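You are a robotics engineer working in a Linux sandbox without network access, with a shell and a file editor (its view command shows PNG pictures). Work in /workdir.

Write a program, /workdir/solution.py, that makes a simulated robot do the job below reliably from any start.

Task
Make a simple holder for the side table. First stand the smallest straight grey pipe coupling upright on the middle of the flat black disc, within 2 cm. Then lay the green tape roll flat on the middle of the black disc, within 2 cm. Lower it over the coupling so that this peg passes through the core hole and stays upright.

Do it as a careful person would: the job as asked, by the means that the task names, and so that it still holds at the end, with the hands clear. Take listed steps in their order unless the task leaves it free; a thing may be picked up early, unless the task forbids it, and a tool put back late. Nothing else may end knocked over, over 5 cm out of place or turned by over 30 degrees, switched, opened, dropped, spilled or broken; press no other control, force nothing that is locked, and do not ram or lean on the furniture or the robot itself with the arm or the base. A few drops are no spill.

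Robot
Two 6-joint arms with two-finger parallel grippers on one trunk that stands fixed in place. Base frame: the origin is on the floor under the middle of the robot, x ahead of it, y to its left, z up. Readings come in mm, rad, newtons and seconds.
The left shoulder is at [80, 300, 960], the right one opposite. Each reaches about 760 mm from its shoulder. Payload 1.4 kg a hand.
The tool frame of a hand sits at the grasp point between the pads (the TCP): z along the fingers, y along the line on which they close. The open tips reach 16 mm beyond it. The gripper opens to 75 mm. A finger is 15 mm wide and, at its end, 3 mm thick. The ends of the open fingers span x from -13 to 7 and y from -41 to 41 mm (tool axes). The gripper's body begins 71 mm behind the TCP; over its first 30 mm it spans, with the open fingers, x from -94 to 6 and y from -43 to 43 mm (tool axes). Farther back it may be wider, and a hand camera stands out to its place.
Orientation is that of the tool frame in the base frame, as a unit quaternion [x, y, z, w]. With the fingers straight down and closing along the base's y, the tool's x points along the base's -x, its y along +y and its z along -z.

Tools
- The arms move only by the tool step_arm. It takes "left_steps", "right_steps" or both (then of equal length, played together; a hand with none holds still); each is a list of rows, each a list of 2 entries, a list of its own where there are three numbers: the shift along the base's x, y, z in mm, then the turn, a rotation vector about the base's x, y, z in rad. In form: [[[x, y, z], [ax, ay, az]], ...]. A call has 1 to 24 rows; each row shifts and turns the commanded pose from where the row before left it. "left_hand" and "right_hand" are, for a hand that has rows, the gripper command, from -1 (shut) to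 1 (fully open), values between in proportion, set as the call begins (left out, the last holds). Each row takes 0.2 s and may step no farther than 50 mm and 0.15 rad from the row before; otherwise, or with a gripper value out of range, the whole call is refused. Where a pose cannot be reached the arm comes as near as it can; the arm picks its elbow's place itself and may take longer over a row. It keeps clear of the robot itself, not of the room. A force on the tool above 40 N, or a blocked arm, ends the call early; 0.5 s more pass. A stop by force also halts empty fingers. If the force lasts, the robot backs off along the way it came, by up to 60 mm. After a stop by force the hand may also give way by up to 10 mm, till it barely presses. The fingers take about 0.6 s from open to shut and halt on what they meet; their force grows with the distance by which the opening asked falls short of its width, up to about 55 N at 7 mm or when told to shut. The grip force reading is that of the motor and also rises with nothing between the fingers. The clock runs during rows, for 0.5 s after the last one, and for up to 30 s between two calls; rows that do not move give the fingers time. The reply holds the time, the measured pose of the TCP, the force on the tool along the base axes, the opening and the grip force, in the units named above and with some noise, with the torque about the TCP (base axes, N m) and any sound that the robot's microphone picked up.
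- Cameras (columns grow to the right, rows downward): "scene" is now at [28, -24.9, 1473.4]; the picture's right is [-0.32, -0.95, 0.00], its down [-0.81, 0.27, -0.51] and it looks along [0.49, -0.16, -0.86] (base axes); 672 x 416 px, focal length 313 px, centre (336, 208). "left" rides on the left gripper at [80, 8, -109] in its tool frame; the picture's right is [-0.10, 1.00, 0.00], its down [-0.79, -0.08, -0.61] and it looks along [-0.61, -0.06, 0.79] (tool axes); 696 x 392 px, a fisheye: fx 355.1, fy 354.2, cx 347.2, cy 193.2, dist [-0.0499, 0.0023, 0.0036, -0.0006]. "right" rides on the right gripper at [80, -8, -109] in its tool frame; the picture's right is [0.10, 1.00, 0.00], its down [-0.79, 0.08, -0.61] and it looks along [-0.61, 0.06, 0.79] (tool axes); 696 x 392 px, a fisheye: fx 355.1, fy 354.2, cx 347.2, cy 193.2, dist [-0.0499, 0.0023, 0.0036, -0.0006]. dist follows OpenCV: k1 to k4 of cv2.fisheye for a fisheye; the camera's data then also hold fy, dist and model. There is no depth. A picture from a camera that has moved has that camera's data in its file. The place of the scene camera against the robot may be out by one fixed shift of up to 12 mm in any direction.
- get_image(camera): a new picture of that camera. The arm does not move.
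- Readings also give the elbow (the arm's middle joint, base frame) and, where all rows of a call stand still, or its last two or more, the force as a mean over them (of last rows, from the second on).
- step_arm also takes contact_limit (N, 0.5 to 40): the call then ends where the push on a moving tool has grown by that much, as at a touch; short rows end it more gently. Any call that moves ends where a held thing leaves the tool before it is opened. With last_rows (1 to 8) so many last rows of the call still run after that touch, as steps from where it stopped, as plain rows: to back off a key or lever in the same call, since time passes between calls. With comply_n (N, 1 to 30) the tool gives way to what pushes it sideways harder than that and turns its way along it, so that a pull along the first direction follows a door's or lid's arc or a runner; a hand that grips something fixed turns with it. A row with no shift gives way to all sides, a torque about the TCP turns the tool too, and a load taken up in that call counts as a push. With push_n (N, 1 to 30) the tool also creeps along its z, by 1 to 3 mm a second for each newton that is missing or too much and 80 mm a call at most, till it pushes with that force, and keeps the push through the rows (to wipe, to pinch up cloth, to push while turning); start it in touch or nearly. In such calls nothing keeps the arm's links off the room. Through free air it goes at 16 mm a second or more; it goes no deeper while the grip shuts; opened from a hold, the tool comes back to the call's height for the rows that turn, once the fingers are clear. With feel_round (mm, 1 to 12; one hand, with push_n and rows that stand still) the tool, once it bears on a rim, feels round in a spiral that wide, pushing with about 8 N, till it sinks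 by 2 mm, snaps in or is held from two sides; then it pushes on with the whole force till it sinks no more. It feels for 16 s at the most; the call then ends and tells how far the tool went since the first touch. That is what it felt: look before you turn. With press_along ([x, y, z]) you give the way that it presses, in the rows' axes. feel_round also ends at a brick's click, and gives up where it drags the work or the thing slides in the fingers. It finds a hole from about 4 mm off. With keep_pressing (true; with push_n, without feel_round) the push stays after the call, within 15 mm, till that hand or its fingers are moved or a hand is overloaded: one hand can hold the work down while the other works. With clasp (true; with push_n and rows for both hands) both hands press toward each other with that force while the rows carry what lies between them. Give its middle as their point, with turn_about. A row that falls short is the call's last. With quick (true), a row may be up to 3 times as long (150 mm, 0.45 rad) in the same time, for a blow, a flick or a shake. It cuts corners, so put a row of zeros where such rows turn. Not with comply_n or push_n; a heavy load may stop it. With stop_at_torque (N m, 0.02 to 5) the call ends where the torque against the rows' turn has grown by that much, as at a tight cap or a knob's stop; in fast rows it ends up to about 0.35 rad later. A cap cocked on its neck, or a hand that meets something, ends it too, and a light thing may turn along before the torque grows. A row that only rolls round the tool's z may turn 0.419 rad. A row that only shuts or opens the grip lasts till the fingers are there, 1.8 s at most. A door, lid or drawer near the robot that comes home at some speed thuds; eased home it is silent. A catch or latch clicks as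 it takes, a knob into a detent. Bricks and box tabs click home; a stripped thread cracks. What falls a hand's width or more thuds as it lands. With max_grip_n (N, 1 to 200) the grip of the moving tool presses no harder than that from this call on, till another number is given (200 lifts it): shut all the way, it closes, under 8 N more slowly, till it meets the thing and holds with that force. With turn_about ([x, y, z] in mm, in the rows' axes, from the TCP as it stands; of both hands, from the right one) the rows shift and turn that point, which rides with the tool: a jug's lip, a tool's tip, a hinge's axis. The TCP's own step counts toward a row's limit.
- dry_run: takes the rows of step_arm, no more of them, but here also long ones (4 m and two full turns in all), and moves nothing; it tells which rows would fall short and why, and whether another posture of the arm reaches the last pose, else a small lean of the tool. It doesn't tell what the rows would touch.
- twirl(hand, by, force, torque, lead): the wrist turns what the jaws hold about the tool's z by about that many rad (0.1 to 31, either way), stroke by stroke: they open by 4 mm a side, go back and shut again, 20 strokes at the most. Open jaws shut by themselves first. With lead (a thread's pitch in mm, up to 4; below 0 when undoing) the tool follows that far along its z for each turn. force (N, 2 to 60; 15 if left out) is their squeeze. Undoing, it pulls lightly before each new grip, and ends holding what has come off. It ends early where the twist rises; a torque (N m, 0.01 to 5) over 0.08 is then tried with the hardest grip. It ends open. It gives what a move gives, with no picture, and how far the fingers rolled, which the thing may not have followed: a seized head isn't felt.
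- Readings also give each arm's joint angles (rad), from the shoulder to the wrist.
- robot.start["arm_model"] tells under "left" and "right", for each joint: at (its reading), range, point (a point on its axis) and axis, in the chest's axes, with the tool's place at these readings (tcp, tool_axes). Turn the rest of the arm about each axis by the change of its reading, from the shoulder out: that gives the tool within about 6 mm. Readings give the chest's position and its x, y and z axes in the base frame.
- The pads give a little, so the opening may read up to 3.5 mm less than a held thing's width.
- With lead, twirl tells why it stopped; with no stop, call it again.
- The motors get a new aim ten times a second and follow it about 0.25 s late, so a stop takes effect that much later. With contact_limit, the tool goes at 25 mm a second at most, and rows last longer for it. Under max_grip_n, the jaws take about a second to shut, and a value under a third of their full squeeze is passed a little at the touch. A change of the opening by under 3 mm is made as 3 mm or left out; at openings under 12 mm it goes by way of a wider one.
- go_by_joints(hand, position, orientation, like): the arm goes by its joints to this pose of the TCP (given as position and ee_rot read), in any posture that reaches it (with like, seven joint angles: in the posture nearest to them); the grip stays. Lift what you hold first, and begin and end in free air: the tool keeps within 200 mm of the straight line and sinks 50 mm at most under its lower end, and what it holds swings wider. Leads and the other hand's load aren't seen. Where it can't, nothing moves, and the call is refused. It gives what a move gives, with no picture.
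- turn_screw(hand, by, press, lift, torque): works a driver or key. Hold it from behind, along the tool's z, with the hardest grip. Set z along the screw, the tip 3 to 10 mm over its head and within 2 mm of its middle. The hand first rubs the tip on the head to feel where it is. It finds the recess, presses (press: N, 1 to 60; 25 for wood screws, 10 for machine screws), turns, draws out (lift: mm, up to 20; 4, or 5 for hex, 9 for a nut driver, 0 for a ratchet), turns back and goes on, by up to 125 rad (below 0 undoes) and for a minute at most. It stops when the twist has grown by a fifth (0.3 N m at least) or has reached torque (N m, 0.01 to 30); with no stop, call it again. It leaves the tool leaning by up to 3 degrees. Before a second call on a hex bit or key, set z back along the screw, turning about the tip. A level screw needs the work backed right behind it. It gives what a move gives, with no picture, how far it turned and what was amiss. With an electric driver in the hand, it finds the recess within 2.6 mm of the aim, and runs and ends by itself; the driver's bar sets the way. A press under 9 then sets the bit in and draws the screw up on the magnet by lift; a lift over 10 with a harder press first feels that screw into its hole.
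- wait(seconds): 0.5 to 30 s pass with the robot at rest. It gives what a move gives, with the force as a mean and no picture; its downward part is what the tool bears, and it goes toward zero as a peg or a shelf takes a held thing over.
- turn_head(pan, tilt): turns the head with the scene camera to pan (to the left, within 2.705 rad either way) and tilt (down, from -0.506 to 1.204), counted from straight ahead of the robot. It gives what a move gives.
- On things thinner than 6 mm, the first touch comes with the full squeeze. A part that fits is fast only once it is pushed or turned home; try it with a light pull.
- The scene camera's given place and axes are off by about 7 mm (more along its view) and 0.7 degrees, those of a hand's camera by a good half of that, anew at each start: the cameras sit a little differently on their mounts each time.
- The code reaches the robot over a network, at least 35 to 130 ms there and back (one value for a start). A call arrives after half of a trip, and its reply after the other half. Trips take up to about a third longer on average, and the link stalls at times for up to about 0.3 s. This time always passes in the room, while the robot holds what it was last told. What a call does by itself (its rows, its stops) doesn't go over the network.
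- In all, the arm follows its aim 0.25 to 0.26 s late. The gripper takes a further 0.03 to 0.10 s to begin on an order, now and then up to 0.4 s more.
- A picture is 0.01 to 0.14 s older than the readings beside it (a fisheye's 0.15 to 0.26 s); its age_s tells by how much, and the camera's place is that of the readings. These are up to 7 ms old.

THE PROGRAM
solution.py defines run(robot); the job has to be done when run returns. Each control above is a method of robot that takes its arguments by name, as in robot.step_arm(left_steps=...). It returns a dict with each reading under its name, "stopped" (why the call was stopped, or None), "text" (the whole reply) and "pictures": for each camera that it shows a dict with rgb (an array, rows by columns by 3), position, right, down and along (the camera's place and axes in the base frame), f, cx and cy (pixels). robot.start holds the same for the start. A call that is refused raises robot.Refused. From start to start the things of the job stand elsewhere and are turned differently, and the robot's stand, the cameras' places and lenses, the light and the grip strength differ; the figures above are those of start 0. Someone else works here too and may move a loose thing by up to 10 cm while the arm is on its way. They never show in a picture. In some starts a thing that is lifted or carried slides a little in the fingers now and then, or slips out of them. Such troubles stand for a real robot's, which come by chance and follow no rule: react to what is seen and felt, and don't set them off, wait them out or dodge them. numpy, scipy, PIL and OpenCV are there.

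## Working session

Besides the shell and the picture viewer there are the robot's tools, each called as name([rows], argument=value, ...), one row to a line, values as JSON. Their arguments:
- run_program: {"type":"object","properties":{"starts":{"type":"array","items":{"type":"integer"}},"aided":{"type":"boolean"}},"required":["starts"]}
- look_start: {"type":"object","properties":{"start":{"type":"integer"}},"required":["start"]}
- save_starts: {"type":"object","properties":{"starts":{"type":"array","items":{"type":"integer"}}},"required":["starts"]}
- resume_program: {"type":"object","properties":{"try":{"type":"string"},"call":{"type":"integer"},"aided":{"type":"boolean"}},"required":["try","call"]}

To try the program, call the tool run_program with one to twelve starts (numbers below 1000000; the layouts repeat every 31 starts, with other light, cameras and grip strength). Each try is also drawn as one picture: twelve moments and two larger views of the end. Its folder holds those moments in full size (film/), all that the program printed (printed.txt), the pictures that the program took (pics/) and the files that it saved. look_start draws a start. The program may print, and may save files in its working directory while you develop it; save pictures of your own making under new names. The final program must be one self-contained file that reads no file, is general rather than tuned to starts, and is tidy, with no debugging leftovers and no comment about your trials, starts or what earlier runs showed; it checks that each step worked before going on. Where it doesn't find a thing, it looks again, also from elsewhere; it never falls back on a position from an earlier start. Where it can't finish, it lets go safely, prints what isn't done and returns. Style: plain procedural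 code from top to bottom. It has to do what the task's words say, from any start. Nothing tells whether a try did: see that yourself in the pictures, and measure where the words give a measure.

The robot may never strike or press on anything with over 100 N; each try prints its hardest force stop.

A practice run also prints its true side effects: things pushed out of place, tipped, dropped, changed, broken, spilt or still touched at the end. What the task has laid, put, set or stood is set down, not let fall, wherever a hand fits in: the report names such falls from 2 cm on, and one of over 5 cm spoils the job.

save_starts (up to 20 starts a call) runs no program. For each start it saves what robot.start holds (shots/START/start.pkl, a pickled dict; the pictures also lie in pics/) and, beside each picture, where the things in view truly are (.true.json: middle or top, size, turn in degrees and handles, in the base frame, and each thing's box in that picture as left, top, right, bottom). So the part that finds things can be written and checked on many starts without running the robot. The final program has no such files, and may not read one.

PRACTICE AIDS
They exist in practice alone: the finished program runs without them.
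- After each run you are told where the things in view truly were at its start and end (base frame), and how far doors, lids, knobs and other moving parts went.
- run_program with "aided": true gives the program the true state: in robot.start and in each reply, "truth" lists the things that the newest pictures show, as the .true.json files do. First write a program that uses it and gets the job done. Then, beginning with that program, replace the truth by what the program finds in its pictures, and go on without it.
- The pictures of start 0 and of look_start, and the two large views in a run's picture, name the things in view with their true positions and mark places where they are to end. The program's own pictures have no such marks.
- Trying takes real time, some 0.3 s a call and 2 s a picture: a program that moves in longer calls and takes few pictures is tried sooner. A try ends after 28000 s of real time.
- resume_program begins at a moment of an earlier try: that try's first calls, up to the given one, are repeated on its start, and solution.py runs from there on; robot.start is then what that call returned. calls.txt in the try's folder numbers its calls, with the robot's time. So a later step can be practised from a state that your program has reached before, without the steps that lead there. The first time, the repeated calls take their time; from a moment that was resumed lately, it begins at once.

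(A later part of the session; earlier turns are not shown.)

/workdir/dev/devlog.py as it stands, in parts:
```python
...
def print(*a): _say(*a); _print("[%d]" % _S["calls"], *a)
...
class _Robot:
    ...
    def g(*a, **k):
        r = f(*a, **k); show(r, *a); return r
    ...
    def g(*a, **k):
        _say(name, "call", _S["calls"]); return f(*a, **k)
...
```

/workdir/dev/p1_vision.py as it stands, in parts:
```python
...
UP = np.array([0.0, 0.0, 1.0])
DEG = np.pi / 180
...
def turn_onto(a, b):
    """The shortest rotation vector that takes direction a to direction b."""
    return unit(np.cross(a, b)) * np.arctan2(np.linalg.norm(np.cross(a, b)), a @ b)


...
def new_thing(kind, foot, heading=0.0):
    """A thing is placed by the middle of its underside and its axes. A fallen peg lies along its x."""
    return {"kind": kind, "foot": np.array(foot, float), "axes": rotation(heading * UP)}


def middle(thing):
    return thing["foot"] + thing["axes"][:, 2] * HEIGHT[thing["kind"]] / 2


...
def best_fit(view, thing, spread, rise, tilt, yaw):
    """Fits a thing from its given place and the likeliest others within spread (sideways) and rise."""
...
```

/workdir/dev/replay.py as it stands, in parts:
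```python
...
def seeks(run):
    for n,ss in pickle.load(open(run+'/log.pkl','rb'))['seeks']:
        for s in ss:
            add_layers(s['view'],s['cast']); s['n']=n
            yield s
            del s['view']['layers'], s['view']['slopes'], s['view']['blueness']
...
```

```bash
cd /workdir; grep -v "^    " runs/011_start17/dev.txt | cut -c1-200 | tail -75 | head -40; echo ...; grep -v "^    " runs/011_start17/dev.txt | cut -c1-200 | tail -10; echo; grep -v "^    " runs/011_start19/dev.txt | cut -c1-200 | head -14; cat dev/show.py
```

```text
inspected left lean [ 0.7  3.  -0.5] top 865.4 mount [  77.5    8.1 -106.2] 81.0
  pic 21 roll foot [ 556.3 -110.2  858.2] moved [ 3.1 11.2 -2. ] lean [-0.5  0.3] share 0.94 79 err [ 1.3  0.9 -1.3] tilt 0
PLAN left thread roll cost 0.3 tilt 46 [ 556. -110.] -> [645. 140.]
pick_up call 107
  pic 22 roll foot [ 547.6 -125.3  871.6] moved [ -8.7 -15.1   6.2] lean [-0.7 -0.1] share 1.00 84 err [ -7.4 -14.2  12.1] tilt 0
  pic 23 roll foot [ 546.8 -124.7  872.3] moved [-0.8  0.6  0.7] lean [-0.8 -0. ] share 1.00 84 err [ -8.2 -13.6  12.8] tilt 0
  pic 24 roll foot [ 547.1 -124.2  872.6] moved [0.3 0.5 0.3] lean [-0.7 -0.1] share 1.00 84 err [ -7.9 -13.1  13.1] tilt 0
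  pic 25 roll foot [ 547.1 -123.9  872.5] moved [ 0.1  0.3 -0.1] lean [-0.7 -0.2] share 0.97 66 err [ -7.9 -12.8  13. ] tilt 0
carry call 122
  pic 26 roll foot [ 540.6 -118.3  898.7] moved [-0.1  0.2 -0.1] lean [0.5 1.3] share 0.97 66 err [ -7.2 -12.4  13.2] tilt 2
  load in tool [13.6  0.  17.9] [-72.1  -0.  -69.3] slack 25 tilt 44.8
  pic 27 roll foot [557.8 165.2 897.1] moved [-0.1  0.1  0. ] lean [-0.5 -0.1] share 0.87 59 err [-1.2 -4.7 11.6] tilt 1
  load in tool [13.7  0.2 17.8] [-72.    0.  -69.4] slack 146 tilt 46.3
  pic 27 disc foot [642.  143.4 871.8] moved [0.1 2.2 6.4] lean [ 0.  -0.4] share 0.81 58 err [-1.  -6.6 12.9] tilt 0
  pic 28 roll foot [580.2 159.  934.4] moved [ 0.1 -0.  -0.1] lean [0.  0.9] share 0.97 66 err [-0.7 -5.  10.9] tilt 1
  load in tool [13.7  0.1 17.9] [-72.3  -0.  -69.1] slack 106 tilt 45.4
  pic 28 disc foot [641.8 143.6 870.4] moved [ 0.1  0.3 -0.8] lean [0.1 0.1] share 0.92 76 err [-1.2 -6.4 11.5] tilt 0
lower call 136
  pic 29 roll foot [645.9 142.3 933.6] moved [ 0.1 -0.  -0. ] lean [0.  0.4] share 0.97 66 err [-1.1 -4.7 10.1] tilt 0
  load in tool [13.6  0.2 18. ] [-72.3  -0.1 -69.1] slack 47 tilt 45.9
  pic 29 disc foot [640.8 145.7 868.5] moved [-1.1  2.2 -2.1] lean [0. 0.] share 0.77 46 err [-2.2 -4.3  9.6] tilt 0
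  pic 29 peg foot [641.9 144.9 875.5] moved [-1.7  0.4  1. ] lean [0.1 0. ] share 0.84 61 err [-4.1 -4.1  9.1] tilt 0
line_up call 141
  pic 30 roll foot [641.5 144.8 923.6] moved [-0.2  0.   0.1] lean [0.2 1.5] share 1.00 68 err [-1.2 -4.2 11.1] tilt 2
  load in tool [13.7  0.1 17.8] [-72.3   0.  -69.1] slack 50 tilt 44.8
  pic 30 disc foot [642.  145.6 871.3] moved [ 1.1 -0.1  2.8] lean [-0.1 -0.3] share 0.73 47 err [-1.  -4.4 12.4] tilt 0
  pic 30 peg foot [644.  144.5 878. ] moved [ 1.3 -0.4  0.7] lean [ 0. -0.] share 0.55 26 err [-2.1 -4.5 11.6] tilt 0
line_up call 145
  pic 31 roll foot [644.2 145.  935.7] moved [ 0.1  0.  -0. ] lean [0.2 1.3] share 0.99 67 err [-1.6 -4.  11.2] tilt 1
  load in tool [13.7  0.2 17.9] [-72.3  -0.  -69. ] slack 46 tilt 45.1
  pic 31 disc foot [641.2 145.7 871.1] moved [-0.4  0.  -0.2] lean [0.  0.1] share 0.70 44 err [-1.8 -4.3 12.2] tilt 0
  pic 31 peg foot [642.8 144.9 878.1] moved [-0.9  0.4  1. ] lean [ 0.1 -0. ] share 0.82 59 err [-3.2 -4.1 11.7] tilt 0
line_up call 149
lower call 155
  pic 32 roll foot [642.8 144.7 922.3] moved [-0.1 -0.   0. ] lean [0.2 1.4] share 1.00 68 err [-1.  -5.4 10.8] tilt 1
  load in tool [13.7  0.1 17.8] [-72.3   0.  -69.1] slack 51 tilt 44.9
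  pic 32 disc foot [641.6 144.8 871. ] moved [ 0.3 -0.9 -0.1] lean [-0.2 -0.1] share 0.72 46 err [-1.4 -5.2 12.1] tilt 0
  pic 32 peg foot [644.6 143.6 877.3] moved [ 1.7 -0.7  0.2] lean [ 0. -0.] share 0.65 31 err [-1.4 -5.4 10.9] tilt 0
line_up call 162
lower call 164
...
  pic 44 peg foot [ 713.4 -271.   872.9] moved [-6.6 -1.  12.7] lean [-0.1  0.2] share 0.00 0 err [  67.5 -421.9    6.5] tilt 0
  pic 44 peg foot [ 713.4 -271.   872.9] moved [-6.6 -1.  12.7] lean [-0.1  0.2] share 0.00 0 err [  67.5 -421.9    6.5] tilt 0
Setback: the peg isn't found.
scene {'disc': array([645. , 167.8, 862.5]), 'edge': 482.0, 'roll': array([647.3, 167.8, 862.5]), 'peg': array([511.6, 689.6, 862.5]), 'clutter': 162}
  pic 46 disc foot [642.4 141.5 865.5] moved [ -2.7 -26.3   0.4] lean [-0.1 -0. ] share 0.97 122 err [-0.6 -8.5  6.6] tilt 0
  pic 46 roll foot [645.4 141.4 872.1] moved [ 3.1 -0.3  0.7] lean [-0.  -0.2] share 0.85 71 err [-1.6 -8.6  5.6] tilt 0
  pic 46 peg foot [643.7 142.3 872.1] moved [-1.7  1.   0. ] lean [-0.  0.] share 0.59 19 err [-2.3 -8.6  5.7] tilt 0
inspected left lean [ 0.5  3.1 -0.4] top 865.4 mount [  77.6    8.  -106.3] 82.0
Done: the coupling stands on the middle of the disc, with the roll around it.
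cpu 114 pics 46

scene {'disc': array([570.2, 178.2, 864.7]), 'edge': 470.0, 'roll': array([509.1,  38.3, 864.7]), 'peg': array([571.6, 422.2, 864.7]), 'clutter': 135}
  pic 2 disc foot [621.1 231.6 850.3] moved [50.9 53.4 -9.7] lean [-2.5  7.5] share 0.28 35 err [46.6 59.7 -8.6] tilt 0
Setback: the right camera doesn't show the disc.
scene {'disc': array([570.6, 175.8, 864.2]), 'edge': 474.0, 'roll': array([509.8,  35. , 864.2]), 'peg': array([572.1, 420.1, 864.2]), 'clutter': 108}
  pic 4 disc foot [580.4 166.6 868.2] moved [ 9.8 -9.2  8.2] lean [-1.7 -1.8] share 0.99 125 err [ 5.3 -5.2  9.3] tilt 0
  pic 4 roll foot [576.4 170.4 869.2] moved [0. 0. 0.] lean [0. 0.] share 0.00 0 err [ 60.4 137.4   9.7] tilt 0
  pic 4 peg foot [595.8 154.8 869.4] moved [ 19.4 -15.7   0.1] lean [0. 0.] share 0.19 16 err [  22.8 -254.2    9. ] tilt 0
inspected left lean [-1.1  2.1  0.5] top 863.2 mount [  77.1    9.2 -106.1] 76.0
  pic 5 peg foot [571.9 414.8 865.2] moved [-6.   0.1  1.9] lean [ 1.  -0.1] share 0.94 83 err [-1.2  5.4  4.8] tilt 0
PLAN left stand peg cost 0.0 tilt 38 [572. 415.] -> [576. 170.]
pick_up call 21
  pic 6 peg foot [571.9 413.9 866.6] moved [ 0.1 -0.9  3.3] lean [ 0.7 -0.4] share 0.92 81 err [-1.2  4.7  6.2] tilt 0
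  pic 7 peg foot [573.2 413.3 866.2] moved [ 1.3 -0.6 -0.4] lean [ 0.7 -0.2] share 0.90 79 err [0.1 4.1 5.8] tilt 0
  pic 8 peg foot [573.9 410.6 866.6] moved [ 0.7 -2.7  0.4] lean [ 0.9 -0.5] share 0.90 79 err [0.8 1.3 6.2] tilt 0
# show.py run:n[:kind] ...  -> /tmp/m.png ; re-fits the logged view and draws hits (yellow) and misses (red)
import sys
exec(open('/workdir/dev/replay.py').read().split("if __name__")[0])
ims=[]
for a in sys.argv[1:]:
    run,n,*k=a.split(':');run=glob.glob('/workdir/runs/'+run)[0]
    for m,ss in pickle.load(open(run+'/log.pkl','rb'))['seeks']:
        if m!=int(n):continue
        s=[s for s in ss if not k or s['thing']['kind']==k[0]][0];v=s['view'];add_layers(v,s['cast'])
        t=best_fit(v,s['thing'],*(*s['args'],DEG)[:4]);px=project(v,outline(v,t)[0])
        p,_,o,_=find_edges(v,t,2);good=project(v,p[abs(o)<.9])
        c=(px.min(0)+px.max(0))/2;half=max((px.max(0)-px.min(0))/[1.25,1])*.62+6;z=200/half
        M=np.array([[-z,0,250+z*c[0]],[0,-z,200+z*c[1]]])
        im=cv2.warpAffine(np.clip((v['lens']['rgb'][...,::-1]/255.)**.7*255,0,255).astype(np.uint8),M,(500,400),flags=cv2.INTER_CUBIC)
        hid=v['hidden'][pixel_index(v,px)]>0
        for q,h in zip(px,hid):cv2.circle(im,tuple((M@[*q,1]).round().astype(int).tolist()),1,(255,0,0) if h else (0,0,255),-1)
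        for q in good:cv2.circle(im,tuple((M@[*q,1]).round().astype(int).tolist()),1,(0,255,255),-1)
        cv2.putText(im,'%s %.2f'%(a,t['share']),(5,20),0,.55,(255,255,0),1);ims.append(im)
while len(ims)%3: ims.append(ims[0]*0)
cv2.imwrite('/tmp/m.png',np.vstack([np.hstack(ims[i:i+3]) for i in range(0,len(ims),3)]))
```

```bash
cd /workdir; awk '/PLAN right shift/{c++} c==1' runs/011_start7/dev.txt | cut -c1-220 | head -60
```

```text
PLAN right shift roll cost 1.6 tilt 38 [ 595. -229.] -> [ 533. -150.]
pick_up call 78
    79 t122 r cmd [43.3 12.3 -0.7] [  1.6 -13.1   1. ] at [518.6, -240.2, 989.1] F [ 4. -1.  0.] g 75.1 
    80 t124 r cmd [0. 0. 0.]  at [518.5, -240.2, 989.1] F [5. 1. 1.] g 75.1 
    81 t125 r cmd [ -5.7   0.  -58.2]  at [514.4, -240.0, 937.9] F [ 3. -0.  1.] g 75.1 
  pic 16 roll foot [ 596.4 -231.4  857.9] moved [ 1.4 -2.  -2. ] lean [-1.3  0.1] share 1.00 84 err [ 1.4  2.8 -1.6] tilt 0
    84 t128 r cmd [ 54.2   4.9 -31. ]  at [563.2, -234.7, 906.7] F [-6. -1. -1.] g 75.1 
    85 t129 r cmd [ 5.4 -0.3  0.2]  at [571.6, -234.7, 908.2] F [-6. -1. -1.] g 75.1 
  pic 17 roll foot [ 596.7 -235.4  858.4] moved [ 0.3 -4.1  0.5] lean [-1.3  0.1] share 1.00 84 err [ 1.7 -1.2 -1.1] tilt 0
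    88 t132 r cmd [ 22.   -1.1 -16.8]  at [593.7, -235.0, 891.7] F [-6.  0. -0.] g 75.1 
  pic 18 roll foot [ 596.8 -236.5  858.7] moved [ 0.1 -1.   0.2] lean [-1.4  0.1] share 0.99 83 err [ 1.9 -2.2 -0.8] tilt 0
    91 t135 r cmd [ -0.1  -1.9 -12.2]  at [596.4, -235.9, 885.9] F [ 0. -0.  2.] g 75.1 
    92 t136 r cmd [-2.8 -1.  -6.3]  at [593.5, -237.1, 877.8] F [1. 1. 1.] g 75.1 
  pic 19 roll foot [ 596.6 -236.2  858.4] moved [-0.2  0.3 -0.3] lean [-1.4  0. ] share 0.94 75 err [ 1.6 -1.9 -1.1] tilt 0
    95 t139 r cmd [0. 0. 0.]  at [593.7, -237.1, 876.3] F [-4.  0.  1.] g 60.9 
carry call 95
    96 t141 r cmd [ 0.   0.  33.6]  at [587.0, -238.3, 889.4] F [ 0.  1. -2.] g 60.9 
    97 t143 r cmd [ 6.7  0.8 20.5] [ 1.7 -2.8 -0. ] at [595.7, -237.4, 915.3] F [-4. -1. -1.] g 1.0 stopped in row 2 (right hand): the held thing left the tool; the commanded pose is now the measured one
Setback: the right hand was stopped: stopped in row 2 (right hand): the held thing left the tool; the commanded pose is now the measured one.
recover call 97
let_go call 100
    101 t152 r cmd [0. 0. 0.]  at [595.7, -237.0, 915.3] F [1. 0. 0.] g 75.1 
    102 t153 r cmd [ 0.  0. 12.]  at [593.7, -237.3, 918.2] F [-1.  0. -2.] g 75.1 
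    103 t154 r cmd [-34.5  -5.8  40. ]  at [564.5, -241.0, 963.8] F [6. 1. 2.] g 75.1 
    104 t155 r cmd [ 0.   0.  31.1]  at [561.0, -241.4, 989.6] F [ 0.  0. -1.] g 75.1 
    105 t159 r cmd [-301.  -158.6    5.3] [  3.4  29.1 -33.5] at [263.1, -401.9, 1004.3] F [ 3. -0.  1.] g 75.1 
scene {'disc': array([698.3, 109.4, 869.6]), 'edge': 486.0, 'roll': array([ 606.9, -229. ,  869.6]), 'peg': array([703.8, 111.1, 869.6]), 'clutter': 121}
    108 t164 l cmd [ 253.5 -233.4    2.8] [  1.6 -15.5 -42.7] at [514.2, 165.3, 994.3] F [-7.  2. -3.] g 74.5 
    109 t166 l cmd [0. 0. 0.]  at [514.2, 165.3, 994.4] F [-6.  2. -3.] g 74.5 
  pic 21 disc foot [687.1 101.7 858. ] moved [-11.2  -7.7   0.3] lean [ 0. -0.] share 0.94 118 err [ 0.1 -4.3 -0.9] tilt 0
  pic 21 roll foot [709.   89.3 864. ] moved [ 22.  -12.3   0. ] lean [-0. -0.] share 0.04 3 err [114.  320.3   4.5] tilt 0
  pic 21 peg foot [687.6 100.2 864. ] moved [ 0.6 -1.5  0. ] lean [ 0. -0.] share 0.74 65 err [-0.4 -4.9 -2.4] tilt 0
  pic 21 peg foot [687.6 100.2 864. ] moved [ 0.6 -1.4  0. ] lean [ 0.2 -0.1] share 0.74 65 err [-0.4 -4.9 -2.4] tilt 0
inspected left lean [ 1.5 -1.3 -0.4] top 857.9 mount [  80.    12.1 -109.8] 81.0
    112 t176 l cmd [-254.2  234.8   -1.5] [-1.3 15.6 42.4] at [262.5, 399.0, 990.6] F [3. 0. 2.] g 74.5 
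    113 t178 r cmd [213.4 151.   -9.4] [ -2.6 -13.8  33.2] at [469.4, -251.4, 994.8] F [-4. -1. -2.] g 75.1 
    114 t180 r cmd [0. 0. 0.]  at [469.5, -251.3, 994.8] F [-4.  0. -2.] g 75.1 
  pic 22 roll foot [ 594.8 -226.3  857. ] moved [-0.9 10.5 -3. ] lean [-0.5  0.2] share 0.98 82 err [-0.2  4.8 -2.5] tilt 0
```

```bash
cd /workdir; grep -n "pic 3[3-6]\|scene" runs/011_start17/dev.txt | cut -c1-200 | tail -22 | head -18; cat dev/replay.py; cd dev; python3 show.py 011_start17:36:peg 011_start17:46:peg 011_start19:2:disc 010_start13:5 010_start13:14 010_start13:10; ls ../runs/011_start19/pics | head
```

```text
5:scene {'disc': array([643.4, 169.1, 858.6]), 'edge': 478.0, 'roll': array([553.5, -92.7, 858.6]), 'peg': array([592.5, 344.7, 858.6]), 'clutter': 135}
34:scene {'disc': array([641. , 170.4, 856.3]), 'edge': 478.0, 'roll': array([551.9, -92.5, 856.3]), 'peg': array([545. , 388.3, 856.3]), 'clutter': 146}
103:scene {'disc': array([640.7, 170.3, 856.6]), 'edge': 478.0, 'roll': array([552. , -92.3, 856.6]), 'peg': array([642.7, 171.1, 856.6]), 'clutter': 147}
207:  pic 33 roll foot [644.5 143.3 877. ] moved [-0.1  0.   0. ] lean [-0.1  0.5] share 0.84 57 err [-1.5 -6.7 10.5] tilt 0
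215:scene {'disc': array([640.4, 170.3, 857. ]), 'edge': 478.0, 'roll': array([641.3, 169.6, 857. ]), 'peg': array([ 506.1, -689.4,  857. ]), 'clutter': 145}
218:  pic 35 disc foot [640.5 141.  864. ] moved [  0.  -29.2  -7. ] lean [-0.   0.6] share 0.98 123 err [-2.5 -9.   5.1] tilt 0
219:  pic 35 roll foot [645.  140.9 871.8] moved [ 3.1 -0.2  0.7] lean [-0.1 -0.2] share 0.85 71 err [-2.  -9.1  5.3] tilt 0
220:  pic 35 peg foot [643.6 141.9 871.8] moved [-1.4  1.   0. ] lean [-0. -0.] share 0.50 16 err [-2.4 -9.1  5.4] tilt 0
221:  pic 35 peg foot [644.5 141.5 871.1] moved [ 2.6  0.4 -0.1] lean [0. 0.] share 0.32 28 err [-1.5 -9.5  4.7] tilt 0
226:  pic 36 peg foot [ 466.7 -720.1  855.7] moved [-40.9  -1.6  -4.5] lean [-0.3  0.3] share 0.04 4 err [-179.2 -871.   -10.7] tilt 0
227:  pic 36 peg foot [ 407.5 -791.2  880.6] moved [-100.   -72.7   20.4] lean [-0.1  1.1] share 0.19 17 err [-238.1 -942.2   14.2] tilt 0
266:scene {'disc': array([645. , 167.8, 862.5]), 'edge': 482.0, 'roll': array([647.3, 167.8, 862.5]), 'peg': array([511.6, 689.6, 862.5]), 'clutter': 162}
import sys,pickle,glob,time
exec(''.join(open('/workdir/dev/'+f).read() for f in('p1_vision.py','p2_scene.py','p3_arms.py')))
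np.set_printoptions(suppress=True,linewidth=200,precision=1)
def seeks(run):
    for n,ss in pickle.load(open(run+'/log.pkl','rb'))['seeks']:
        for s in ss:
            add_layers(s['view'],s['cast']); s['n']=n
            yield s
            del s['view']['layers'], s['view']['slopes'], s['view']['blueness']
if __name__=='__main__':
  out=[]
  for run in sys.argv[1:]:
    for s in seeks(run):
        t0=time.time();t=best_fit(s['view'],s['thing'],*(*s['args'],DEG)[:4]);o=s['found'];dt=time.time()-t0
        e=lambda t:middle(t)-s['truth']['centre'] if s['truth'] else np.zeros(3)+999
        there=np.linalg.norm(e(t))<24
        out.append((t['kind']+('S' if t.get('sunk') else ''),there,t['share'],t['hits'],dt))
        if (np.linalg.norm(middle(t)-middle(o))>2 and (there or s['ok'])) or (there and t['share']<.62) or (not there and t['share']>.4):
            print(run[-11:],s['n'],t['kind'],s['args'][:2],'old',s['ok'],e(o),'%.2f'%o['share'],'new',e(t),'%.2f'%t['share'],t['hits'],np.degrees(turn_onto(UP,t['axes'][:,2]))[:2])
  for k in('disc','peg','pegS','roll'):
    for th in(True,False):
        v=np.array([o[2:] for o in out if o[0]==k and o[1]==th])
        if len(v):print(k,th,len(v),np.percentile(v[:,0]*100,[0,5,50,95,100]),'t',v[:,2].mean(),v[:,2].max())
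000_left.json
000_left.png
000_right.json
000_right.png
000_scene.json
000_scene.png
007_scene.json
007_scene.png
011_right.json
011_right.png
```

View /tmp/m.png

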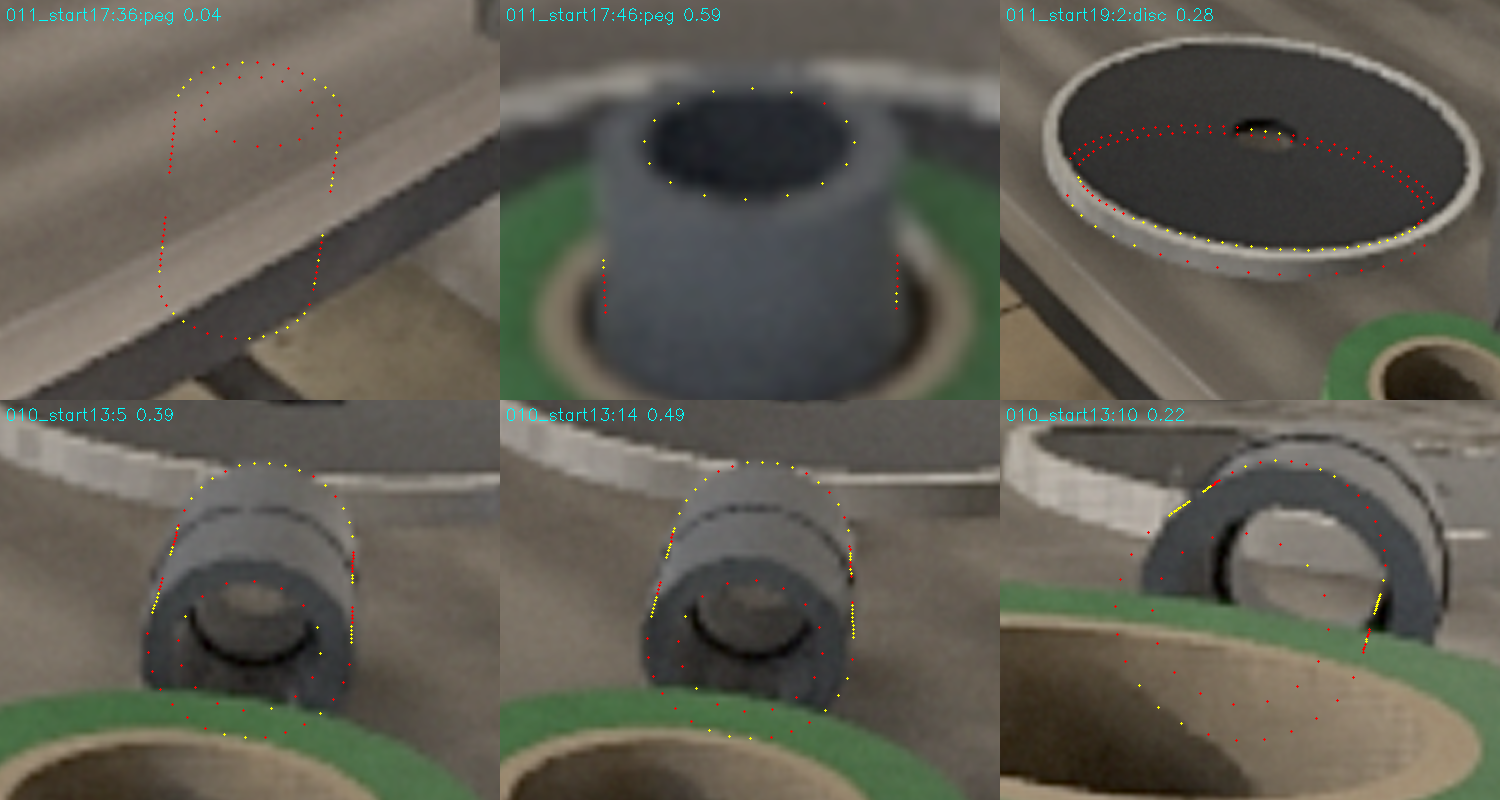

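```bash
cd /workdir/dev; cp /tmp/m.png /tmp/m1.png; python3 show.py 011_start17:35:peg 011_start17:35:roll 011_start17:30:peg; cp /tmp/m.png /tmp/m2.png; grep -h "share" ../runs/011_*/dev.txt | awk '$3=="peg"' | wc -l; for d in ../runs/011_* ../runs/008_*; do echo $d; grep -v "^    " $d/dev.txt | tail -6 | grep " peg " | cut -c1-170; done
```

```text
254
../runs/011_start10
  pic 34 peg foot [646.5  72.8 867.5] moved [-1.4 -1.  -0. ] lean [-0.  0.] share 0.84 27 err [-2.5 -5.2  1.1] tilt 0
../runs/011_start11
  pic 29 peg foot [ 737.5 -163.7  875. ] moved [-0.6 -0.3 -0. ] lean [-0.  0.] share 0.72 23 err [0.5 1.3 8.6] tilt 1
../runs/011_start12
  pic 32 peg foot [ 576.2 -114.   866.9] moved [-0.8 -1.3  0.1] lean [ 0. -0.] share 0.62 20 err [2.2 0.  0.5] tilt 0
../runs/011_start14
  pic 30 peg foot [740.4 180.1 860. ] moved [-3.2 -0.3  0. ] lean [0. 0.] share 0.84 27 err [ 1.4  2.1 -6.4] tilt 0
../runs/011_start15
  pic 37 peg foot [ 709.4 -108.1  859.5] moved [-0.4  0.2 -0. ] lean [0. 0.] share 0.78 25 err [ 1.4 -3.2 -6.9] tilt 1
../runs/011_start16
  pic 32 peg foot [688.6  75.3 862.3] moved [ 0.8 -0.7  0. ] lean [ 0. -0.] share 0.62 20 err [-0.4  2.3 -4.1] tilt 1
../runs/011_start17
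  pic 46 peg foot [643.7 142.3 872.1] moved [-1.7  1.   0. ] lean [-0.  0.] share 0.59 19 err [-2.3 -8.6  5.7] tilt 0
../runs/011_start19
  pic 28 peg foot [575.9 169.4 870.4] moved [-0.4 -0.3  0.1] lean [-0.  0.] share 0.72 23 err [-0.1 -2.6  4. ] tilt 0
../runs/011_start20
  pic 40 peg foot [710.1  45.8 867.8] moved [ 1.3 -0.9 -0.1] lean [0. 0.] share 0.66 21 err [ 1.1 -3.2  1.4] tilt 1
../runs/011_start21
  pic 27 peg foot [620.4 206.2 873.5] moved [ 0.6 -0.9  0.1] lean [-0. -0.] share 0.66 21 err [-0.6 -4.8  7.1] tilt 0
../runs/011_start5
  pic 33 peg foot [704.8 286.  863.4] moved [0.1 0.  0. ] lean [ 0. -0.] share 0.66 21 err [ 0.8  2.  -3. ] tilt 0
../runs/011_start7
  pic 41 peg foot [686.6 101.9 863.8] moved [-0.8  0.8  0. ] lean [0. 0.] share 0.75 24 err [-0.4 -4.1 -2.6] tilt 0
../runs/008_start1
  pic 44 peg foot [689.9 -89.6 859.7] moved [-1.5 -1.8  0. ] lean [0. 0.] share 0.78 25 err [-0.  -7.6 -6.7] tilt 0
../runs/008_start13
  pic 39 peg foot [724.3  96.2 870.5] moved [-0.1 -0.1  0. ] lean [0. 0.] share 0.91 29 err [ 0.3 -2.8  4.1] tilt 1
../runs/008_start18
  pic 31 peg foot [723.1  74.3 870. ] moved [ 0.5  1.  -0.1] lean [0. 0.] share 0.84 27 err [ 0.1 -6.8  3.6] tilt 1
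../runs/008_start26
  pic 27 peg foot [646.9  49.4 870.3] moved [-2.7  0.2  0.1] lean [ 0. -0.] share 0.72 23 err [ -6.1 -15.6   3.9] tilt 0
../runs/008_start29
  pic 59 peg foot [ 750.8 -106.6  864.8] moved [ 0.6  0.3 -0. ] lean [0. 0.] share 0.88 28 err [-0.2  0.4 -1.6] tilt 1
../runs/008_start3
  pic 29 peg foot [ 711.8 -150.7  869.9] moved [ 1.3 -0.8 -0. ] lean [0. 0.] share 0.84 27 err [-1.2  3.3  3.5] tilt 0
../runs/008_start6
  pic 28 peg foot [583.8  76.3 862.2] moved [-0.2  0.4  0. ] lean [ 0. -0.] share 0.56 18 err [-0.3  0.3 -4.2] tilt 1
../runs/008_start8
  pic 32 peg foot [630.6  61.2 866. ] moved [-1.8 -1.2 -0. ] lean [-0.  0.] share 0.91 29 err [-0.4 -4.8 -0.4] tilt 0
```

```bash
cd /workdir/dev; cat > t_d19.py <<'E'
import sys
exec(open('/workdir/dev/replay.py').read().split("if __name__")[0])
for s in seeks('/workdir/runs/011_start19'):
    if s['n']!=2: continue
    v=s['view'];th=s['thing'];print(s['args'],th['foot'],s['truth']['centre'],v['place'],s['cast'])
    tr=new_thing('disc',np.array(s['truth']['centre'])-[0,0,4])
    for tl in (1,5,10):
        t=fit(v,tr,middle(tr),tl*DEG,30,reaches=(20,14,8,6,4,3,2,2));print(tl,t['foot'],t['share'],np.degrees(turn_onto(UP,t['axes'][:,2])))
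    _fit=fit
    def fit(view,g,*a,**k):
        r=_fit(view,g,*a,**k);print('  from',g['foot'],'to',r['foot'],r['share'],np.degrees(turn_onto(UP,r['axes'][:,2])));return r
    best_fit(v,th,*s['args'])
    cv2.imwrite('/tmp/a.png',v['lens']['rgb'][::-1,::-1,::-1]//(1+v['hidden'][::-1,::-1,None]))
E
python3 t_d19.py; grep -h inspected ../runs/011_*/dev.txt | grep right | cut -c1-120 | head -20; head -12 ../runs/011_start19/dev.txt | cut -c1-200
```

```text
(70, 30, 0.08726646259971647, 0.017453292519943295) [570.2 178.2 860. ] [575.0, 172.0, 863.0] [ 327.7  -59.  1058.5] [43.3 40.9 38. ]
1 [566.9 185.1 846.7] 0.0873015873015873 [-0.7 -0.9  0. ]
5 [574.4 185.  845.9] 0.1111111111111111 [-4.4 -8.1  0. ]
10 [578.4 189.5 842.3] 0.10317460317460317 [-3.2 -9.9  0. ]
  from [570.2 178.2 860. ] to [594.9 200.2 844.6] 0.09523809523809523 [ 7.6 -3.9  0. ]
  from [591.1 192.6 890. ] to [584.2 190.3 899.4] 0.9444444444444444 [ 6.2 -3.   0. ]
  from [601.5 208.3 879.1] to [584.3 190.3 899.3] 0.9444444444444444 [ 6.2 -3.   0. ]
  from [616.1 222.5 867.4] to [610.8 218.2 863.2] 0.3333333333333333 [-1.3  5.   0. ]
  from [614.3 209.8 873.2] to [584.3 190.4 899.3] 0.9444444444444444 [ 6.2 -3.   0. ]
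  from [610.8 218.2 863.2] to [621.1 231.6 850.3] 0.2777777777777778 [-2.5  7.5  0. ]
  from [594.9 200.2 844.6] to [607.  211.2 837.1] 0.14285714285714285 [12.2 -1.3  0. ]
inspected right lean [ 2.9 -0.  -1.4] top 857.9 mount [  78.3  -11.7 -111.1] 63.0
inspected right lean [ 1.7  4.3 -0.8] top 865.8 mount [  83.1   -7.7 -113.5] 76.0
inspected right lean [ 1.8  4.2 -0.2] top 868.2 mount [  83.1   -7.5 -113.7] 78.0
inspected right lean [1.9 4.1 0.1] top 868.6 mount [  83.    -7.5 -113.7] 81.0
inspected right lean [-1.2  0.3  0.6] top 860.3 mount [  83.4   -3.9 -109.7] 76.0
inspected right lean [-1.2  0.3  0.6] top 860.9 mount [  83.4   -4.2 -109.6] 82.0
inspected right lean [-1.3  0.5  0.6] top 860.6 mount [  83.4   -4.2 -109.6] 82.0
inspected right lean [-1.4  0.4  0.5] top 860.2 mount [  83.4   -4.2 -109.6] 82.0
inspected right lean [ 1.5  3.7 -0.7] top 866.9 mount [  75.1   -2.4 -106.5] 61.0
inspected right lean [ 0.4 -4.1 -0.2] top 852.7 mount [  76.1   -7.3 -108.8] 83.0
inspected right lean [ 0.5 -4.2 -0.2] top 853.7 mount [  76.1   -7.3 -108.8] 83.0
inspected right lean [ 0.6 -4.   0.1] top 853.3 mount [  76.1   -7.3 -108.8] 83.0
inspected right lean [ 0.6 -3.8  0.2] top 853.2 mount [  76.3   -7.2 -108.8] 84.0
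inspected right lean [-0.2  0.8  0.1] top 860.6 mount [  81.7   -4.3 -107.9] 78.0
inspected right lean [-1.   0.2  0.5] top 860.2 mount [  82.6   -7.8 -112. ] 63.0
inspected right lean [ 0.8 -0.8 -0.4] top 857.7 mount [  86.6   -8.1 -114.7] 77.0
inspected right lean [ 3.2 -2.7 -1.5] top 855.3 mount [  80.9   -4.6 -105.9] 55.0
inspected right lean [ 0.1  3.5 -0. ] top 866.3 mount [  80.4  -13.7 -108.7] 64.0
inspected right lean [ 0.7  0.2 -0.3] top 859.9 mount [  84.3   -7.  -113.5] 64.0
    1 t2 l cmd [  0.    0.  112.3]  at [235.2, 607.5, 992.2] F [-0. -2. -2.] g 75.0 
    2 t4 l cmd [  24.8 -207.5    2.8] [  2.5 -10.6  26.3] at [259.3, 399.9, 998.4] F [2. 2. 2.] g 75.0 
    3 t6 r cmd [  0.    0.  111.6]  at [399.2, -301.5, 994.5] F [-3.  0. -2.] g 75.0 
    4 t9 r cmd [-139.2  -98.5    0.5] [ -1.8  -9.2 -26.6] at [258.3, -401.2, 996.0] F [ 3. -0.  2.] g 75.0 
scene {'disc': array([570.2, 178.2, 864.7]), 'edge': 470.0, 'roll': array([509.1,  38.3, 864.7]), 'peg': array([571.6, 422.2, 864.7]), 'clutter': 135}
    7 t16 r cmd [151.4 428.9  -1. ] [  2.7 -17.1  69.1] at [410.3, 27.8, 995.8] F [-7. -8. -5.] g 75.0 
    8 t18 r cmd [0. 0. 0.]  at [410.3, 27.9, 996.0] F [-4. -4. -3.] g 75.0 
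  pic 2 disc foot [621.1 231.6 850.3] moved [50.9 53.4 -9.7] lean [-2.5  7.5] share 0.28 35 err [46.6 59.7 -8.6] tilt 0
Setback: the right camera doesn't show the disc.
    11 t24 r cmd [-150.3 -427.9   -1.1] [ -2.5  17.4 -68.7] at [259.7, -398.2, 991.2] F [-1.  2. -2.] g 75.0 
scene {'disc': array([570.6, 175.8, 864.2]), 'edge': 474.0, 'roll': array([509.8,  35. , 864.2]), 'peg': array([572.1, 420.1, 864.2]), 'clutter': 108}
    14 t30 l cmd [ 194.7 -195.7   -3.4] [  1.9 -15.5 -39.7] at [453.1, 205.9, 995.9] F [-6.  1. -3.] g 75.0 
```

```bash
cd /workdir/dev; python3 show.py 011_start5:6:peg 011_start5:8:peg 011_start11:7:peg 011_start14:7:peg 011_start20:7:peg 011_start21:7:peg 010_start13:41:peg 010_start13:29 010_start13:31
```

```text
(no output)
```

View /tmp/m.png

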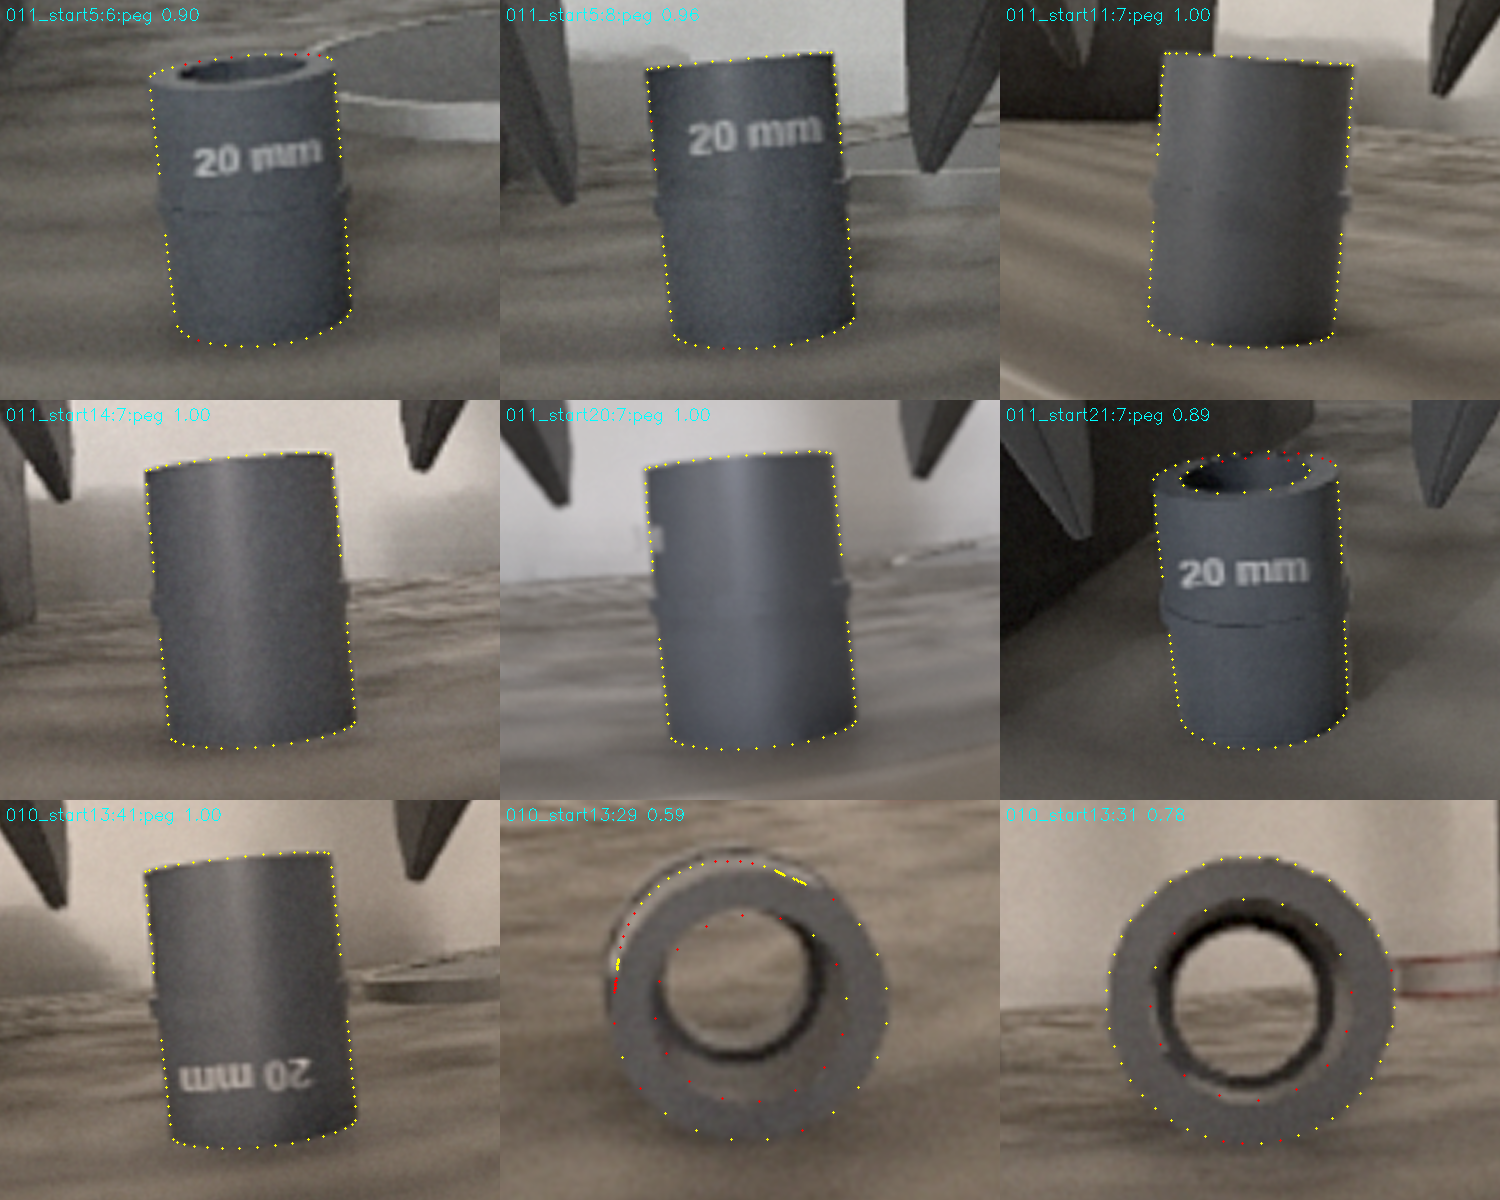

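```bash
cd /workdir/runs; ls; for d in *; do n=$(grep -c "held thing left" $d/calls.txt $d/printed.txt $d/dev.txt 2>/dev/null | tr '\n' ' '); echo "$d $n"; done | grep -v ":0 .*:0 .*:0" | head -30; grep -n -B6 -A3 "held thing left" 006_start13/printed.txt | cut -c1-220 | head -60
```

```text
003_start2
004_start2
004_start4
005_start0
006_start13
006_start2
006_start26
006_start29
006_start4
006_start9
007_start5
008_start1
008_start13
008_start18
008_start26
008_start29
008_start3
008_start6
008_start8
009_start13
010_start13
011_start10
011_start11
011_start12
011_start14
011_start15
011_start16
011_start17
011_start19
011_start20
011_start21
011_start5
011_start7
003_start2 003_start2/calls.txt:0 003_start2/printed.txt:0 
004_start2 004_start2/calls.txt:0 004_start2/printed.txt:0 
004_start4 004_start4/calls.txt:0 004_start4/printed.txt:0 
005_start0 005_start0/calls.txt:0 005_start0/printed.txt:2 
006_start13 006_start13/calls.txt:0 006_start13/printed.txt:2 
006_start2 006_start2/calls.txt:0 006_start2/printed.txt:0 
006_start26 006_start26/calls.txt:0 006_start26/printed.txt:0 
006_start29 006_start29/calls.txt:0 006_start29/printed.txt:0 
006_start4 006_start4/calls.txt:0 006_start4/printed.txt:0 
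006_start9 006_start9/calls.txt:0 006_start9/printed.txt:0 
011_start7 011_start7/calls.txt:0 011_start7/printed.txt:1 011_start7/dev.txt:2 
304-thread_roll call 252
305-carry call 252
306-    253 t321 l cmd [ 0.   0.  21.8] [0. 0. 0.] at [517.2, -155.4, 902.2] F [-2.1, 2.5, -1.5] g 60.9 36.4 
307-    254 t322 l cmd [ 2.  -3.2 19.5] [-0.7 -2.4 -0.1] at [519.1, -158.6, 916.6] F [1.7, -1.8, -3.9] g 60.9 36.7 
308-  pic 45 roll OK foot [ 522.8 -161.9  891.1] moved [-0.4  0.1 -0.1] lean [-0.2  0.3] share 0.97 66 err [-6.1 -8.9 16.6] tilt 1
309-  load in tool [18.6 -0.2 18. ] [-84.    2.5 -54.2] slack 57 tilt 57.1
310:    257 t325 l cmd [36.2 95.1  5.4] [ 0.2 -0.3  9.4] at [556.5, -68.1, 933.5] F [-0.6, 0.3, -1.0] g 19.8 0.1 stopped in row 6 (left hand): the held thing left the tool; the commanded pose is now the measured one
311:Setback: the left hand was stopped: stopped in row 6 (left hand): the held thing left the tool; the commanded pose is now the measured one.
312-recover call 257
313-    258 t326 l cmd [ 0.7 -0.2 10.2] [ 0.6  1.5 -0. ] at [556.4, -68.4, 942.1] F [-3.6, 2.3, -1.8] g 0.0 0.0 
314-While putting back: the roll isn't in the fingers.
```

```bash
cd /workdir/runs; grep -n -B8 -A3 "held thing left" 005_start0/printed.txt | cut -c1-220 | head -40; grep -n "Setback\|plan\|PLAN" 006_start13/printed.txt | cut -c1-200 | head -30; grep -n "tilt 9[0-9]" 006_start13/printed.txt | head -2 | cut -c1-200
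```

```text
37-    32 t51 l cmd [ 3.1 -2.  -3.7] [0. 0. 0.] at [637.9, 48.7, 887.0] F [-4.6, 3.0, 1.1] g 52.1 0.1 
38-    33 t52 l cmd [ 1.9 -0.8  6.2] [0. 0. 0.] at [641.7, 47.1, 896.0] F [-6.3, 3.5, 0.4] g 52.1 0.0 
39-    34 t53 l cmd [-2.   0.9 -2.9] [0. 0. 0.] at [640.5, 47.3, 892.3] F [2.0, -1.0, 2.1] g 52.1 0.0 
40-  pic 8 peg OK foot [642.8  46.4 860.6] moved [-0.9  0.2  0.9] lean [-1.1  0.3] share 0.85 61 err [ 3.  -4.2  0.2] tilt 0
41-    37 t56 l cmd [0. 0. 0.] [0. 0. 0.] at [640.4, 46.8, 892.2] F [1.3, 1.1, 1.0] g 29.2 32.2 
42-stand_peg call 37
43-carry call 37
44-    38 t58 l cmd [-10.3   4.5  33.6] [0. 0. 0.] at [630.1, 51.4, 911.7] F [5.4, -1.4, -2.4] g 29.2 32.9 
45:    39 t59 l cmd [-0.2 -0.7 14.1] [ 0.5 -1.5 -0. ] at [629.3, 52.8, 924.9] F [-9.5, 3.4, -2.4] g 10.3 0.0 stopped in row 2 (left hand): the held thing left the tool; the commanded pose is now the measured one
46:Setback: the left hand was stopped: stopped in row 2 (left hand): the held thing left the tool; the commanded pose is now the measured one.
47-recover call 39
48-let_go call 39
49-    40 t62 l cmd [0. 0. 0.] [0. 0. 0.] at [629.4, 52.3, 925.2] F [-1.7, -0.2, 0.1] g 51.7 0.0 
22:PLAN ('left', 'peg', 'cost 2.2', 'tilt 60', array([722.2,  99.4, 870. ]), None, 'swing', np.float64(0.0), np.float64(0.0))
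43:Setback: the peg isn't seen in the fingers.
80:PLAN ('left', 'peg', 'cost 2.2', 'tilt 60', array([721.8,  98.7, 871. ]), None, 'swing', np.float64(0.0), np.float64(0.0))
147:PLAN ('right', 'roll', 'cost 3.3', 'tilt 38', array([ 531.9, -150. ,  859.6]), True, 'swing', np.float64(0.0), np.float64(0.0))
214:PLAN ('left', 'roll', 'cost 3.4', 'tilt 58', array([719.5,  98.4, 870.5]), None, 'swing', np.float64(-0.0), np.float64(0.0))
220:Setback: the roll isn't where it was.
237:PLAN ('left', 'roll', 'cost 3.4', 'tilt 58', array([719.7,  98.8, 870.3]), None, 'swing', np.float64(0.0), np.float64(0.0))
245:Setback: the roll isn't where it was.
262:PLAN ('left', 'roll', 'cost 3.4', 'tilt 58', array([719.9,  98.8, 870.6]), None, 'swing', np.float64(0.0), np.float64(0.0))
268:Setback: the roll isn't where it was.
285:PLAN ('left', 'roll', 'cost 3.3', 'tilt 58', array([719.3,  99.3, 870.5]), None, 'swing', np.float64(0.0), np.float64(-0.0))
311:Setback: the left hand was stopped: stopped in row 6 (left hand): the held thing left the tool; the commanded pose is now the measured one.
332:PLAN ('left', 'roll', 'cost 3.6', 'tilt 58', array([719.2,  98.7, 870.7]), None, 'swing', np.float64(10.0), np.float64(0.0))
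339:Setback: the roll isn't where it was.
355:PLAN ('left', 'roll', 'cost 3.5', 'tilt 58', array([719.2,  99.3, 870.6]), None, 'swing', np.float64(10.0), np.float64(-0.0))
392:Setback: the disc isn't where it was.
437:PLAN ('left', 'peg', 'cost 3.8', 'tilt 58', array([720.5,  94.9, 871.4]), None, 'swing', np.float64(20.0), np.float64(0.0))
443:Setback: the peg isn't where it was.
460:PLAN ('left', 'peg', 'cost 3.7', 'tilt 58', array([721.4,  95.2, 869.7]), None, 'swing', np.float64(20.0), np.float64(0.0))
466:Setback: the peg isn't where it was.
483:PLAN ('left', 'peg', 'cost 3.8', 'tilt 58', array([721.1,  95.4, 870.9]), None, 'swing', np.float64(20.0), np.float64(0.0))
489:Setback: the peg isn't where it was.
506:PLAN ('left', 'peg', 'cost 3.8', 'tilt 60', array([721.1,  94.9, 870.6]), None, 'swing', np.float64(10.0), np.float64(0.0))
513:Setback: the peg isn't where it was.
530:PLAN ('left', 'peg', 'cost 3.9', 'tilt 58', array([720.8,  95. , 870.7]), None, 'swing', np.float64(20.0), np.float64(0.0))
537:Setback: the peg isn't where it was.
435:  pic 62 peg NO foot [669.2  59.3 871.4] moved [-62.3 -32.2  -0. ] lean [ 0. -0.] share 0.20 18 err [53.2 79.3 16. ] tilt 92
442:  pic 63 peg NO foot [700.7 -36.7 841.4] moved [ 88.7 -16.  -24. ] lean [0.6 0.5] share 0.42 30 err [ 84.9 -16.9 -14. ] tilt 92
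```

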